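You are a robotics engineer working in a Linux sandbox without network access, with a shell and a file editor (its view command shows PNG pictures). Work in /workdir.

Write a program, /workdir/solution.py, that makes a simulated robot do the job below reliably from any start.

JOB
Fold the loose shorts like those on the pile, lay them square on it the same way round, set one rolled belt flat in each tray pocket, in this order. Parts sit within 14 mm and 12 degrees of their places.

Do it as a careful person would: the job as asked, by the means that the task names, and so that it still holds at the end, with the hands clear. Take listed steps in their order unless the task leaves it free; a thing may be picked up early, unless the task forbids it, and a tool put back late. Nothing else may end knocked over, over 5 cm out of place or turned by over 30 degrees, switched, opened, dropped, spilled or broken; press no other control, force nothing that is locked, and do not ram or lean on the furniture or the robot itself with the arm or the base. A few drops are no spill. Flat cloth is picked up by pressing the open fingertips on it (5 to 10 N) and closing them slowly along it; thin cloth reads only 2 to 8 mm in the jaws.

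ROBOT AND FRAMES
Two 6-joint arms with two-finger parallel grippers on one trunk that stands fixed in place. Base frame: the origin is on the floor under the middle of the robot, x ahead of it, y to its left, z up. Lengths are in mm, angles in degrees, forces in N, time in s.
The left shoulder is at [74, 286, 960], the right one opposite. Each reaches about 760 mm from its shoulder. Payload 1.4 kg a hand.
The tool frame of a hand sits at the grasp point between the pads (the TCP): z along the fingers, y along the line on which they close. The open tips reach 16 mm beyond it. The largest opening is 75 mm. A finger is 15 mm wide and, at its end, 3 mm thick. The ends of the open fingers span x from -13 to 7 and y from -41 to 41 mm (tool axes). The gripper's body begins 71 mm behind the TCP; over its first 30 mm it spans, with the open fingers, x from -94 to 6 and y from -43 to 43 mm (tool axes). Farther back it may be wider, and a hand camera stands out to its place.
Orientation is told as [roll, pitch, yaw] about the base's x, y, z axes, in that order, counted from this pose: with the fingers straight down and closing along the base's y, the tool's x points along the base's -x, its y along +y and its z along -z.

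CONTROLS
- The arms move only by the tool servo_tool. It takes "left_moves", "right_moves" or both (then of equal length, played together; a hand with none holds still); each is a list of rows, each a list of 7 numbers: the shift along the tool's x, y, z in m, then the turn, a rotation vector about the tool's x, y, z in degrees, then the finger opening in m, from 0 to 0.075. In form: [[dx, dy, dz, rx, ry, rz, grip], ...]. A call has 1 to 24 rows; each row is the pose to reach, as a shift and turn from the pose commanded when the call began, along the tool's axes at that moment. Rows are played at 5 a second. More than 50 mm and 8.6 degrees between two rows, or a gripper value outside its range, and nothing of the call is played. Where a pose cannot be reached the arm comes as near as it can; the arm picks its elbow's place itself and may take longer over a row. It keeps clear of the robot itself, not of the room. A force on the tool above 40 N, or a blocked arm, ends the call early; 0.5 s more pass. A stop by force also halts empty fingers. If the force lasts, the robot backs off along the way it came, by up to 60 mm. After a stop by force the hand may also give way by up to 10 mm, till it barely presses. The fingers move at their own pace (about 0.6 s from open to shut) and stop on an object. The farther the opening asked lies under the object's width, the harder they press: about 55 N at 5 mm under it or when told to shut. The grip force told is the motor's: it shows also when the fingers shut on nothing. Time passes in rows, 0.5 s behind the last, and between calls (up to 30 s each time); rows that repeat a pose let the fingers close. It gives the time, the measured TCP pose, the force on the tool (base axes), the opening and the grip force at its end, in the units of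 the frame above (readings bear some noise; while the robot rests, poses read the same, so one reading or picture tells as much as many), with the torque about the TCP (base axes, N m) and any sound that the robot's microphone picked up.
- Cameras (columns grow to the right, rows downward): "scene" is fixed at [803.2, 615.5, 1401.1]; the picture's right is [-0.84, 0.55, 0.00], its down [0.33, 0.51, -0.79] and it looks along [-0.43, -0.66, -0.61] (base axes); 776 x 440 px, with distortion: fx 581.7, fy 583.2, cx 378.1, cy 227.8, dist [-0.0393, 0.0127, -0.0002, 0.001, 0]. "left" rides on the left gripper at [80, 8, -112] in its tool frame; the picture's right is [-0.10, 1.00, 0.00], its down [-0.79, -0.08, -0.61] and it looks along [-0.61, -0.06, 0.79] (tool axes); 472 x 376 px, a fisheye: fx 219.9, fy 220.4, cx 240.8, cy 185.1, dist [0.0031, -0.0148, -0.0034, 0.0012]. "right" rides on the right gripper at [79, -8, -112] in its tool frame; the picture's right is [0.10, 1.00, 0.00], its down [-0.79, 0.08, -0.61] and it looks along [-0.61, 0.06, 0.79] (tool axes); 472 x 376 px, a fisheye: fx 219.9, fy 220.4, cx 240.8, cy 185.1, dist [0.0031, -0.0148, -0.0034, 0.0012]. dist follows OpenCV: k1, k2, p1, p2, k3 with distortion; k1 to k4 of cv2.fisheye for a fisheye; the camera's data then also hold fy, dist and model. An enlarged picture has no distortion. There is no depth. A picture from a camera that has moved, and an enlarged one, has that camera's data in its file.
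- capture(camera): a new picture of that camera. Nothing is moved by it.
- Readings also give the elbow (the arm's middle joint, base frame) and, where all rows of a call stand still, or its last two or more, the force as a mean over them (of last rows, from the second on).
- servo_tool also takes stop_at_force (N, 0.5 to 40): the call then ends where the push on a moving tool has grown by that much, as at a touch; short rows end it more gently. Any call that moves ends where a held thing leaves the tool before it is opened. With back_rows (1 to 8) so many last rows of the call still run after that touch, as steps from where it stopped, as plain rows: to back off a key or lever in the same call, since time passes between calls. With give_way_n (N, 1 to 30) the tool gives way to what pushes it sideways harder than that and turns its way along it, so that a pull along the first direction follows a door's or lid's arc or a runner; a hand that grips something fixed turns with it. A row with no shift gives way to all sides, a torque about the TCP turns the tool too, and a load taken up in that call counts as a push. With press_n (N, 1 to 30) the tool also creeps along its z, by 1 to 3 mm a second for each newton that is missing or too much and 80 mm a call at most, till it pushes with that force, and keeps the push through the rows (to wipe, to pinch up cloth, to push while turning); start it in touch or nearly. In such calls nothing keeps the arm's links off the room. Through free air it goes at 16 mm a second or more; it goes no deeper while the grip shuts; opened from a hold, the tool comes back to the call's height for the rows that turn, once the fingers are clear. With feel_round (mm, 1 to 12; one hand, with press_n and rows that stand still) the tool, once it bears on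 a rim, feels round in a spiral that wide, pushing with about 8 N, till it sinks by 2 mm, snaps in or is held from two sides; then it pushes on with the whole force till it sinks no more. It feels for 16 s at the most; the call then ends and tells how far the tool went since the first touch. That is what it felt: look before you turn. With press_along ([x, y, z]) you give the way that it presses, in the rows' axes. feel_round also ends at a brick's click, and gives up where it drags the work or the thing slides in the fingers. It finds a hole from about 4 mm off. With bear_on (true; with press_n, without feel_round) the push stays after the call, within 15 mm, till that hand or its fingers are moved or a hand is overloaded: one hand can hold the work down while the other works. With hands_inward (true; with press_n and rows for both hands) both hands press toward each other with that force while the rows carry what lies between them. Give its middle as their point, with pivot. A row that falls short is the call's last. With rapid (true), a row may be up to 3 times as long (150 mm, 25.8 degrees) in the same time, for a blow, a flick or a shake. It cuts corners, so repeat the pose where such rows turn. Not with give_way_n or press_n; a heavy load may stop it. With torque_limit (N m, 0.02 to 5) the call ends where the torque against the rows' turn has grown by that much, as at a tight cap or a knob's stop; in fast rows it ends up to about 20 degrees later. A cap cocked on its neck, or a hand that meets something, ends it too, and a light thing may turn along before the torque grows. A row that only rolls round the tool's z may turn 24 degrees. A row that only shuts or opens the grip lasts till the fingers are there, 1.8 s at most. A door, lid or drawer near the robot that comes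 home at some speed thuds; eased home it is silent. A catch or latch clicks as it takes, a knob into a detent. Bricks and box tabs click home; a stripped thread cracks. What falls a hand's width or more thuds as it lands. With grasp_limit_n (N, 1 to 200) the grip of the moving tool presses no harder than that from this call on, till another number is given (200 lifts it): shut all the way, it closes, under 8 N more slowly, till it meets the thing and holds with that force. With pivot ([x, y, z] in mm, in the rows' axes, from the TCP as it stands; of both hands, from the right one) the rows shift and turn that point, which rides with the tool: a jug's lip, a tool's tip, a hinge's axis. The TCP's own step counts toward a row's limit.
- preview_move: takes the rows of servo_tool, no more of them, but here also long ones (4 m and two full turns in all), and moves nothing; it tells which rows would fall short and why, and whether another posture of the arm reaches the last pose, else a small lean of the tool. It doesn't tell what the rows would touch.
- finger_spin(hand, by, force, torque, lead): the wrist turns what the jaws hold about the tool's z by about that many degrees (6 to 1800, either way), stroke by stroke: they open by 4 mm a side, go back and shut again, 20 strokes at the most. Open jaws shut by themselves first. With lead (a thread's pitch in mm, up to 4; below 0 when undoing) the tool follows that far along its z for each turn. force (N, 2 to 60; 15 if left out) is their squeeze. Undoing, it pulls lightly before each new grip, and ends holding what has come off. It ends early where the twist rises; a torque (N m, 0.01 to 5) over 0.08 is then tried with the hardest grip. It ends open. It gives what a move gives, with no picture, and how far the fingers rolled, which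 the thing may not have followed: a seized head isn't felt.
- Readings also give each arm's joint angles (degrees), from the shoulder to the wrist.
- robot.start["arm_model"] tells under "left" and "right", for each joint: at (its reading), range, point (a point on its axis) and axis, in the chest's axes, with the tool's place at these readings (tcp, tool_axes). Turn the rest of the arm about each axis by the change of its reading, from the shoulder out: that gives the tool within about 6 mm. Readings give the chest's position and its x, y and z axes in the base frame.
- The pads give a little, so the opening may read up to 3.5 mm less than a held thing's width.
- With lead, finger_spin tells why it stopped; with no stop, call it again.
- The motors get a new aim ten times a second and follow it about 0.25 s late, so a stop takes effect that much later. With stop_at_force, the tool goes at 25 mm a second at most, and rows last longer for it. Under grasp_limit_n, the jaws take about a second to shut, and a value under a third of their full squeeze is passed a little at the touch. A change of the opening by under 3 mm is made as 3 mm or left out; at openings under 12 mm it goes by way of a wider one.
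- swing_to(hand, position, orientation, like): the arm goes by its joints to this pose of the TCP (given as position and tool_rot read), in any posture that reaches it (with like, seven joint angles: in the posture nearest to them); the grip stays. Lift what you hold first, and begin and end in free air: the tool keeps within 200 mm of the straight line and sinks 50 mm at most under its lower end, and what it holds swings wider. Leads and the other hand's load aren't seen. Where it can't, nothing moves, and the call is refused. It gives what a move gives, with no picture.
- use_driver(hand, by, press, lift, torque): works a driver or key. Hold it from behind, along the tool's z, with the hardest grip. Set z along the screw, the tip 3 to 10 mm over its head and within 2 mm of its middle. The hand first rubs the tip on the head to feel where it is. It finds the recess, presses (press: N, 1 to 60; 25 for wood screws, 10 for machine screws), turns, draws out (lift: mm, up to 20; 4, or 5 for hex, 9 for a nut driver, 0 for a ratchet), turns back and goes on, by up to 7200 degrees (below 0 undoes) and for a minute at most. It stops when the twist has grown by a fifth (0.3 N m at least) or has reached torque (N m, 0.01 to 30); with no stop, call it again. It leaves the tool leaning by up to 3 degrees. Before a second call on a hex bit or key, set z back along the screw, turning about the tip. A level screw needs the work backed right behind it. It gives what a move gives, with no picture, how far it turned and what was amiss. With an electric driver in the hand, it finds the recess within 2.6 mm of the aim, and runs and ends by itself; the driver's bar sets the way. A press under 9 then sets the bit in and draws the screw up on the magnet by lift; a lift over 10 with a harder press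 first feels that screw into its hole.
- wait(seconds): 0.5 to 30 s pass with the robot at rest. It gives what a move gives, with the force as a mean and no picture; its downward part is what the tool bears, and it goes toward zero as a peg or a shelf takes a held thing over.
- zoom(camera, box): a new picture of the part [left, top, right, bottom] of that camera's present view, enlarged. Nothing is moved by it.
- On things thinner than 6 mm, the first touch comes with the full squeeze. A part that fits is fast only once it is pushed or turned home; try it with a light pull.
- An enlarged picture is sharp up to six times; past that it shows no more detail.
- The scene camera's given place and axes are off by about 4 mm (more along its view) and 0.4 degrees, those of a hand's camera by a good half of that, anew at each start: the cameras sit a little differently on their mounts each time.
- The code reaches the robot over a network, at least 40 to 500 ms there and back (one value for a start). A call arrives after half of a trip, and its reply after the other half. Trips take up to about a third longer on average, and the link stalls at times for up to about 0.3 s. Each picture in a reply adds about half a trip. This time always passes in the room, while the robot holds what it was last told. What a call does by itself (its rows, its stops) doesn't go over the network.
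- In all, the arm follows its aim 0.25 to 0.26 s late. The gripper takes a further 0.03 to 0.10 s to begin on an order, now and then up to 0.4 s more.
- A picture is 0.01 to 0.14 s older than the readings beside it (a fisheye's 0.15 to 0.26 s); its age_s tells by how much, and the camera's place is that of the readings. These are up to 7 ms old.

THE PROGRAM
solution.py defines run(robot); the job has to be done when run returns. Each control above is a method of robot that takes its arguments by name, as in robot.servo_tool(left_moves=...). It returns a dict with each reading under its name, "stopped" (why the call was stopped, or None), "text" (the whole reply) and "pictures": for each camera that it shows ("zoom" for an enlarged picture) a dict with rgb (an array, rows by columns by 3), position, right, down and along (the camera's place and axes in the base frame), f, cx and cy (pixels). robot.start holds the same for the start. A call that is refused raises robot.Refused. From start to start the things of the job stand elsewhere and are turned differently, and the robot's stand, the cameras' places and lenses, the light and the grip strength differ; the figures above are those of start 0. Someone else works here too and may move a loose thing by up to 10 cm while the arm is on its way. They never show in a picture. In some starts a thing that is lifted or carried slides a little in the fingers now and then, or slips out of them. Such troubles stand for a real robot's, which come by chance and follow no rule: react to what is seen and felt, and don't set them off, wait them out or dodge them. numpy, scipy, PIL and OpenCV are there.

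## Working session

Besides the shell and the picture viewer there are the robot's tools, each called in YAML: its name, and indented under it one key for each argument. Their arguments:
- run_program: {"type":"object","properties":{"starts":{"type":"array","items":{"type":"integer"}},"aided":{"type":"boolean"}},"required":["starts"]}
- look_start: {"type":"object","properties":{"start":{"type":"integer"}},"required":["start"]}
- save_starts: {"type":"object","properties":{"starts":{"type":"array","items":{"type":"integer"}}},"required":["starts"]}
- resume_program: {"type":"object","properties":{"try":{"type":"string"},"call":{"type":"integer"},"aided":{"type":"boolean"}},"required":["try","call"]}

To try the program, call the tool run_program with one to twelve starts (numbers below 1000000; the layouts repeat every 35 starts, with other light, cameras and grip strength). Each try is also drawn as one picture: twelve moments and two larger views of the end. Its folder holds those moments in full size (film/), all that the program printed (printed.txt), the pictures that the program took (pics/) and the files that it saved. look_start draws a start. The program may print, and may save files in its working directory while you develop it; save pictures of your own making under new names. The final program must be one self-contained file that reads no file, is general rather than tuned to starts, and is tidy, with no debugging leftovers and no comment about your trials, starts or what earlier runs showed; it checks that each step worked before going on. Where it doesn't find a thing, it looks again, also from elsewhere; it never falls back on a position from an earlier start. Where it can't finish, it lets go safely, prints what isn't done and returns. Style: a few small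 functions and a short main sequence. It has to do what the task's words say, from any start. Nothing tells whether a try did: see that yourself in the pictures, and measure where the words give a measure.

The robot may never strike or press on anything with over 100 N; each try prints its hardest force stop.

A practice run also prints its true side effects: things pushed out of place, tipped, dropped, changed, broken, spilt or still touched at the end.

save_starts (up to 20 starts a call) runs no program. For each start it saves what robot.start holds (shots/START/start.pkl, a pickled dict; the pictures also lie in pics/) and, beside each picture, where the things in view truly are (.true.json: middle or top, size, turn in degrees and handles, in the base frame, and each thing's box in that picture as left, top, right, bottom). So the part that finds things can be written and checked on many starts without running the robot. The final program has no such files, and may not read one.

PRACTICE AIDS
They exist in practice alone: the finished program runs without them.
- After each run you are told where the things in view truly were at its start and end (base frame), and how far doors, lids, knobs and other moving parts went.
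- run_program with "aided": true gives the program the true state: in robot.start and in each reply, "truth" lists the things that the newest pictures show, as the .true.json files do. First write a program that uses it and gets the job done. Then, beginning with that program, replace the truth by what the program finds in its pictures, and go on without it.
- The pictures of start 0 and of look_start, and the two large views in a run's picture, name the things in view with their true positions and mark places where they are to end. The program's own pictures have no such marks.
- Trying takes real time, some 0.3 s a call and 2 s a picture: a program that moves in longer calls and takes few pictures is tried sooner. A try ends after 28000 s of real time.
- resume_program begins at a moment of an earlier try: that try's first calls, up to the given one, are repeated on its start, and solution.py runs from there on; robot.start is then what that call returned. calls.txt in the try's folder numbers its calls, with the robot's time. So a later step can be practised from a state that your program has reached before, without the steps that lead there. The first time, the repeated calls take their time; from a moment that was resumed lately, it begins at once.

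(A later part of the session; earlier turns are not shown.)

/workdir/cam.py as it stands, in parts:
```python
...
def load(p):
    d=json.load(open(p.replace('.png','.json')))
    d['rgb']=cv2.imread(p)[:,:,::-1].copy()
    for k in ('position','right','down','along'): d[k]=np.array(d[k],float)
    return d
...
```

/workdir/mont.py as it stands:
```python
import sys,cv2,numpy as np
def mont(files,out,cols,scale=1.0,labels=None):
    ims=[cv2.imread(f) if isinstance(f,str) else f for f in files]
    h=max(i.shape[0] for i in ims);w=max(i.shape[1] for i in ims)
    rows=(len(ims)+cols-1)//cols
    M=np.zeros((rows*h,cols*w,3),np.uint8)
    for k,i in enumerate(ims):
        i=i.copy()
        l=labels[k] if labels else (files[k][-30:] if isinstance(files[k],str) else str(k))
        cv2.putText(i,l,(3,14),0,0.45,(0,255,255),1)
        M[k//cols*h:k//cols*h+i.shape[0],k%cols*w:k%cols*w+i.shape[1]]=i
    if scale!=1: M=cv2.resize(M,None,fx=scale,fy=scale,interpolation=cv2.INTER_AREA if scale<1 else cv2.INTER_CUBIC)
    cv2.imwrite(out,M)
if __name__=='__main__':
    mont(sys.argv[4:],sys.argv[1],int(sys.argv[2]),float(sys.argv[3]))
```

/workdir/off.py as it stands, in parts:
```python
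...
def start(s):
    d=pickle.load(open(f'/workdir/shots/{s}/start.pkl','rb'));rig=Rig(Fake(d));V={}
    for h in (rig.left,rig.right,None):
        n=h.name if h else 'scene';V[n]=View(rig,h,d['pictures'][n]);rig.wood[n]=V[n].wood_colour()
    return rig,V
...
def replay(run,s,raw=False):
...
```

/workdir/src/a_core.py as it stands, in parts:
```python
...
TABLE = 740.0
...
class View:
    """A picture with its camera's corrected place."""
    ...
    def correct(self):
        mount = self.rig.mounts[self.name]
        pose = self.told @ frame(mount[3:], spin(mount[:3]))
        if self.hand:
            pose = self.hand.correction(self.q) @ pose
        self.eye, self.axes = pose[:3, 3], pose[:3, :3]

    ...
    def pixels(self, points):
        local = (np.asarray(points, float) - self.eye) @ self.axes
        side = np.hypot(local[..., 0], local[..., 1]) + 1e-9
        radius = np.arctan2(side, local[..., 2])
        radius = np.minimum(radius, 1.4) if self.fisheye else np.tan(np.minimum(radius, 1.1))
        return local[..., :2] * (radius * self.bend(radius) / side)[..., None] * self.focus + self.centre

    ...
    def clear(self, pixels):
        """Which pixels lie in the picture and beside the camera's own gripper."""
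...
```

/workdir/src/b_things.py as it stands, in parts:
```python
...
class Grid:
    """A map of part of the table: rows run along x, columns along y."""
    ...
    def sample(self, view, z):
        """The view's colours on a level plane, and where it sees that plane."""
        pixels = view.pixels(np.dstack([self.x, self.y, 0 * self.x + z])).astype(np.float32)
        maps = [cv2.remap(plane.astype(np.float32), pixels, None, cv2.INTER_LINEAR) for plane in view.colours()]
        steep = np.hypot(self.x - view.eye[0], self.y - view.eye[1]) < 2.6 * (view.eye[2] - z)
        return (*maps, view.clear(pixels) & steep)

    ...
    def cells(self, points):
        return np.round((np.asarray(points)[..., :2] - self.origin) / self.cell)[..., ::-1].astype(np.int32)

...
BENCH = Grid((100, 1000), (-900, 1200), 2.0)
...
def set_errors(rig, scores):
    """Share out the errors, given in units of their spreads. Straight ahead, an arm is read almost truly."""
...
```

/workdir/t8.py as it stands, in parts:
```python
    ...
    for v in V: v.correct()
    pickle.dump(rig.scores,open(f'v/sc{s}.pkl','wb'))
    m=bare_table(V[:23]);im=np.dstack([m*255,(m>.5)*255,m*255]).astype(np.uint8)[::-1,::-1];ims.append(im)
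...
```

View /workdir/v/layouts.png

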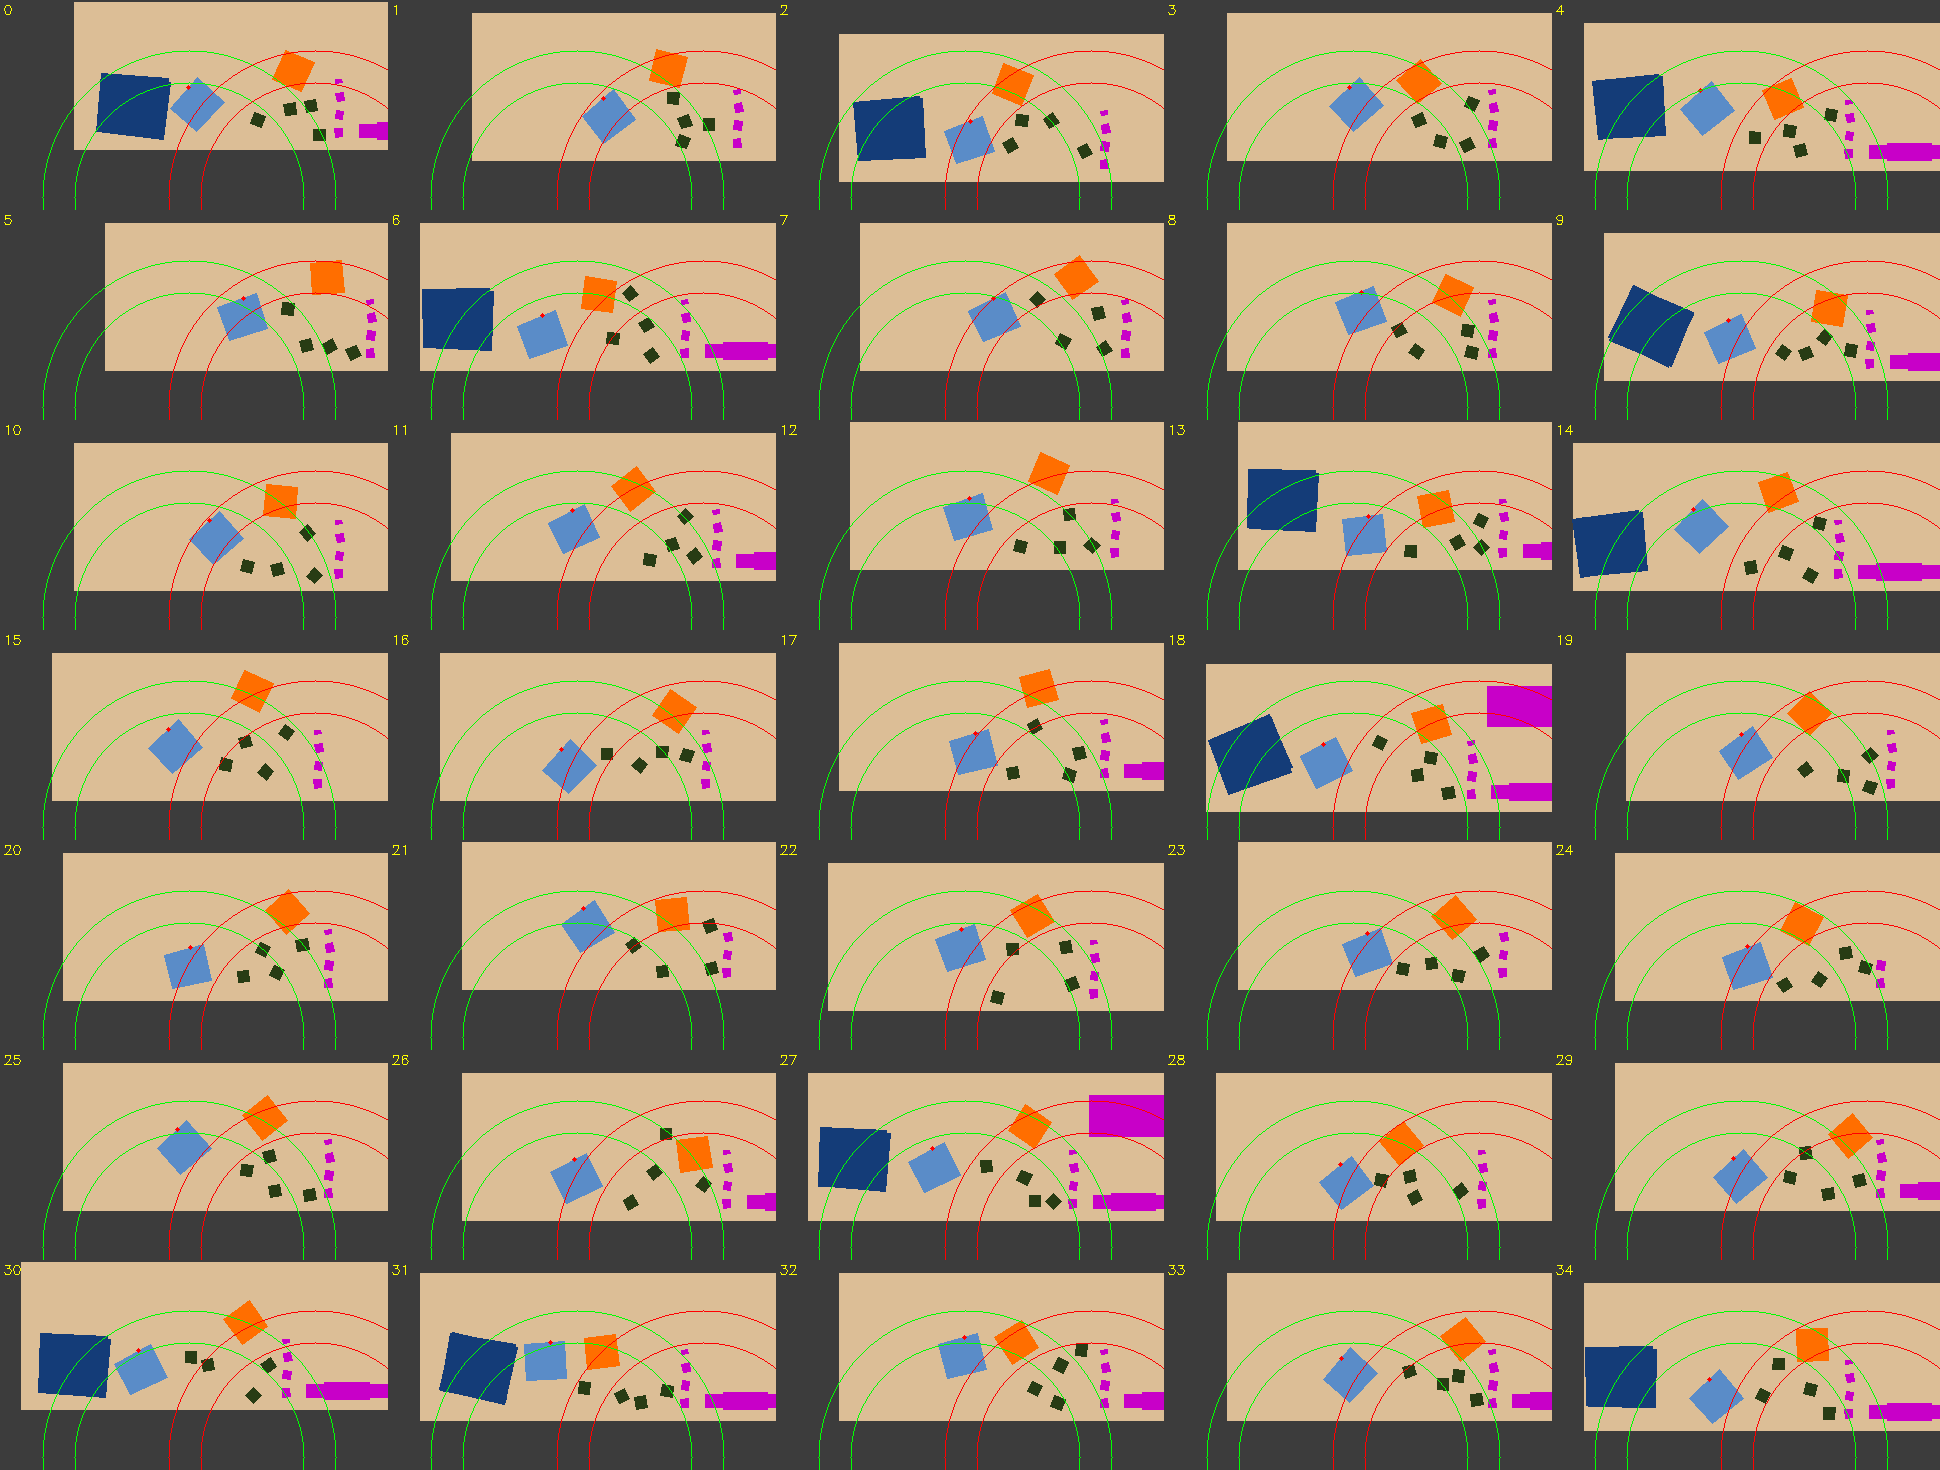

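```bash
cd /workdir; cat > t9.py <<'E'
from off import *
G=Grid((100,1000),(-1000,200),1.5)
ims=[]
for s in (14,12,5):
    rig,V=replay('058',s,raw=True);set_errors(rig,pickle.load(open(f'v/sc{s}.pkl','rb')))
    for v in V: v.correct()
    for v in (V[0],V[24]):
        px=v.pixels(np.dstack([G.x,G.y,0*G.x+TABLE])).astype(np.float32)
        im=cv2.remap(v.rgb[...,::-1].copy(),px,None,cv2.INTER_LINEAR);im[~v.clear(px)]//=3
        im[(G.x%100<1.5)|(G.y%100<1.5)]//=2
        ims.append(im[::-1,::-1].copy())
mont(ims,'v/a.png',2,.9)
E
python3 t9.py
```

```text
(no output)
```

View /workdir/v/a.png

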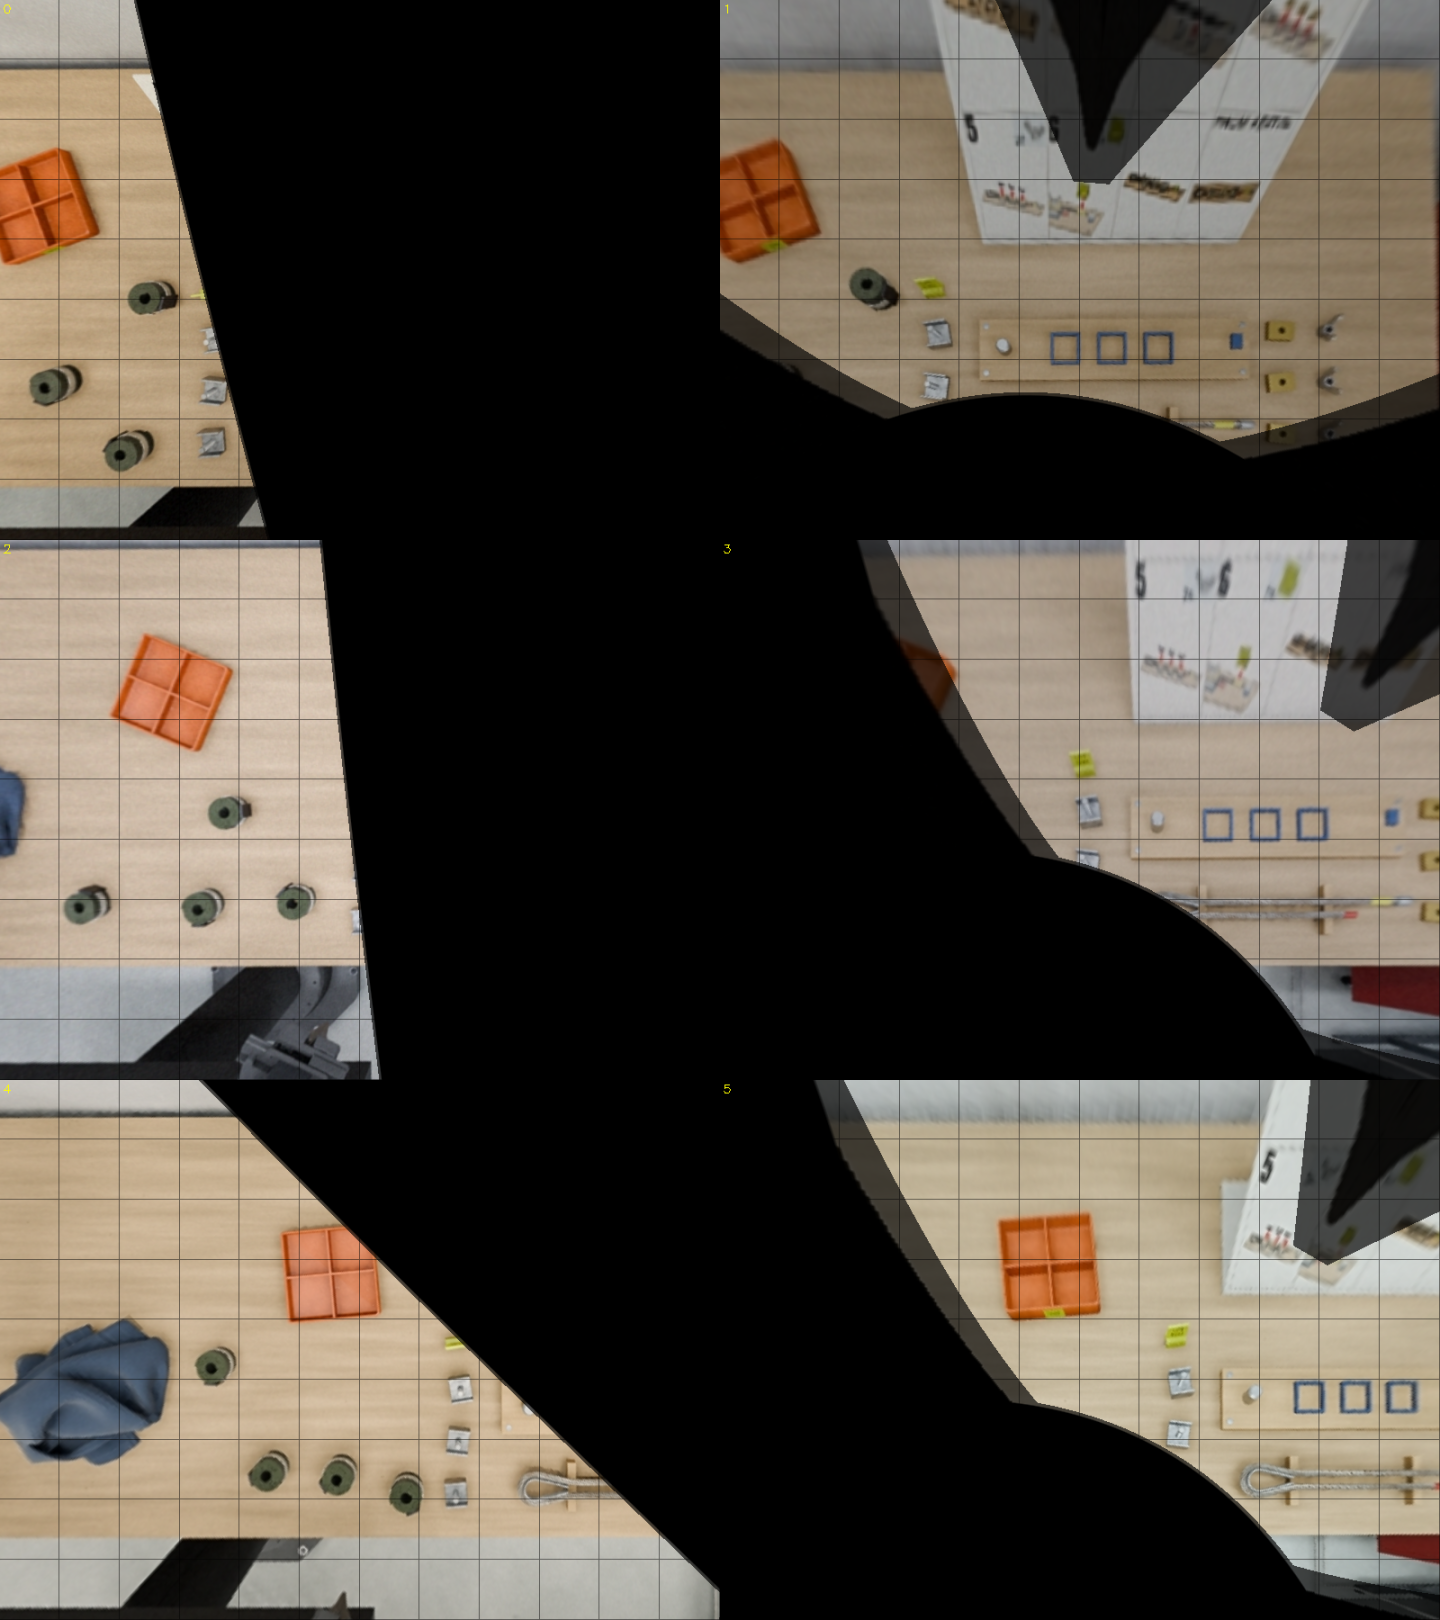

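```bash
cd /workdir; cat > t10.py <<'E'
from off import *
import pickle
rig,V=start(5)
G=Grid((130,800),(-400,400),1.25)
ims=[]
for r,k in (('044',-1),('047',-1),('048',-1),('053',-1),('056',-1),('057',-1)):
    L=pickle.load(open(f'runs/{r}_start5/log.pkl','rb'));e=L[k]
    v=View(rig,None,e['pic'])
    if r=='057': G=Grid((130,800),(0,800),1.25)
    px=v.pixels(np.dstack([G.x,G.y,0*G.x+TABLE+5])).astype(np.float32)
    im=cv2.remap(v.rgb[...,::-1].copy(),px,None,cv2.INTER_LINEAR);im=(255*(im/255.)**.7).astype(np.uint8)
    im[(G.x%100<1.25)|(G.y%100<1.25)]//=2
    for t in e['truth']:
        for c in t.get('own_corners',[]): cv2.circle(im,tuple(map(int,G.cells(np.array(c)))),3,(0,0,255),-1)
    ims.append(im[::-1,::-1].copy())
mont(ims,'v/a.png',3,1)
E
python3 t10.py
```

```text
(no output)
```

View /workdir/v/a.png

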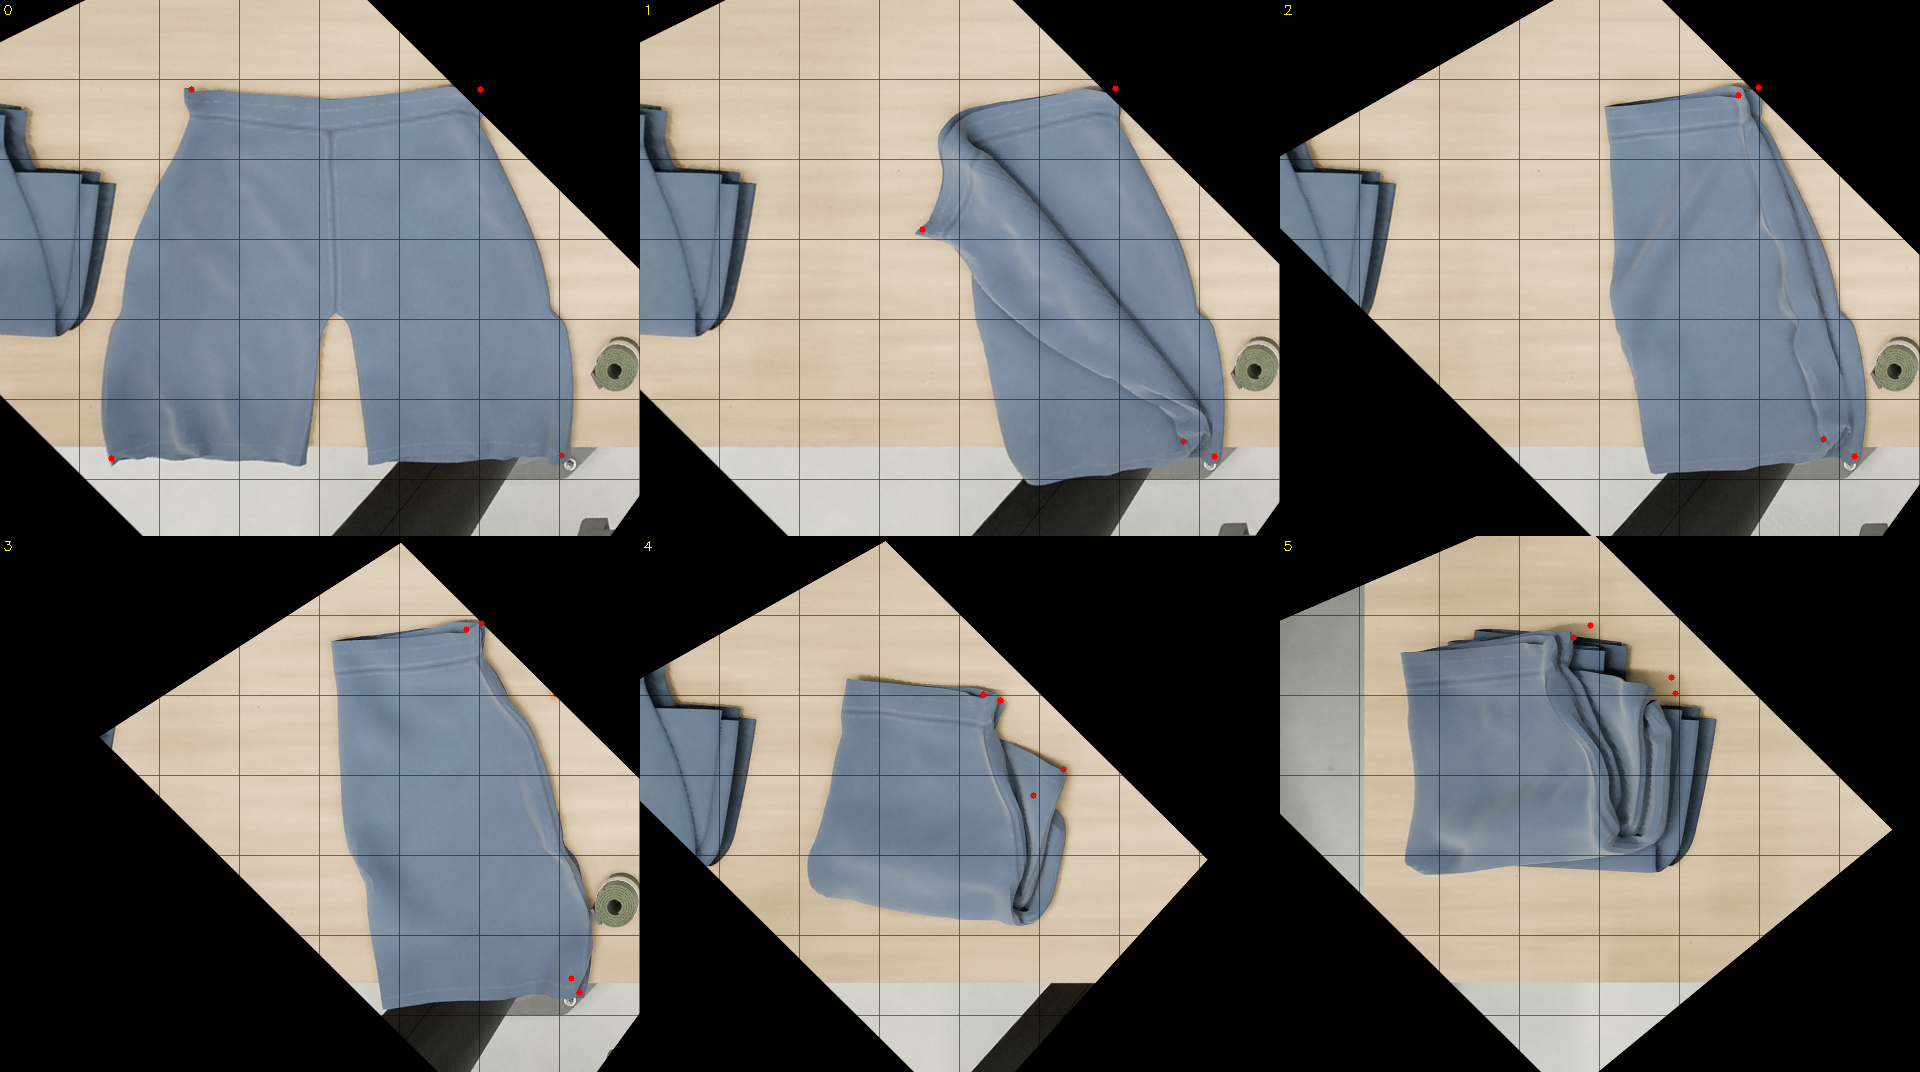

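```bash
cd /workdir; cat > t8.py <<'E'
from off import *
def mosaic(views,z):
    sums=np.zeros((5,*BENCH.x.shape))
    for view in views:
        light,red,yellow,seen=BENCH.sample(view,z)
        weight=seen/np.hypot(np.hypot(BENCH.x-view.eye[0],BENCH.y-view.eye[1]),view.eye[2]-TABLE)**4*(1 if view.hand else 16)
        rough=cv2.GaussianBlur(light,(0,0),.8)-cv2.GaussianBlur(light,(0,0),3)
        wood=(red+yellow>-0.13)&(red<0.09)&(abs(yellow)<0.13)&(light>-0.6)
        sums+=weight*np.array([wood,rough*wood,red+yellow,light,seen])
    return sums[:4]/np.maximum(sums[4],1e-30)
ims=[]
for s in (5,2,14,30,26,18,12,20):
    rig,V=replay('058',s,raw=True);set_errors(rig,pickle.load(open(f'v/sc{s}.pkl','rb')))
    for v in V: v.correct()
    m,r,c,l=mosaic(V[:25],TABLE+8);im=np.dstack([m*255,(m>.6)*255,(m>.6)*(abs(r)<0.014)*255]).astype(np.uint8)[::-1,::-1];ims.append(im)
mont(ims,'v/a.png',2,.9)
E
python3 t8.py
```

```text
(no output)
```

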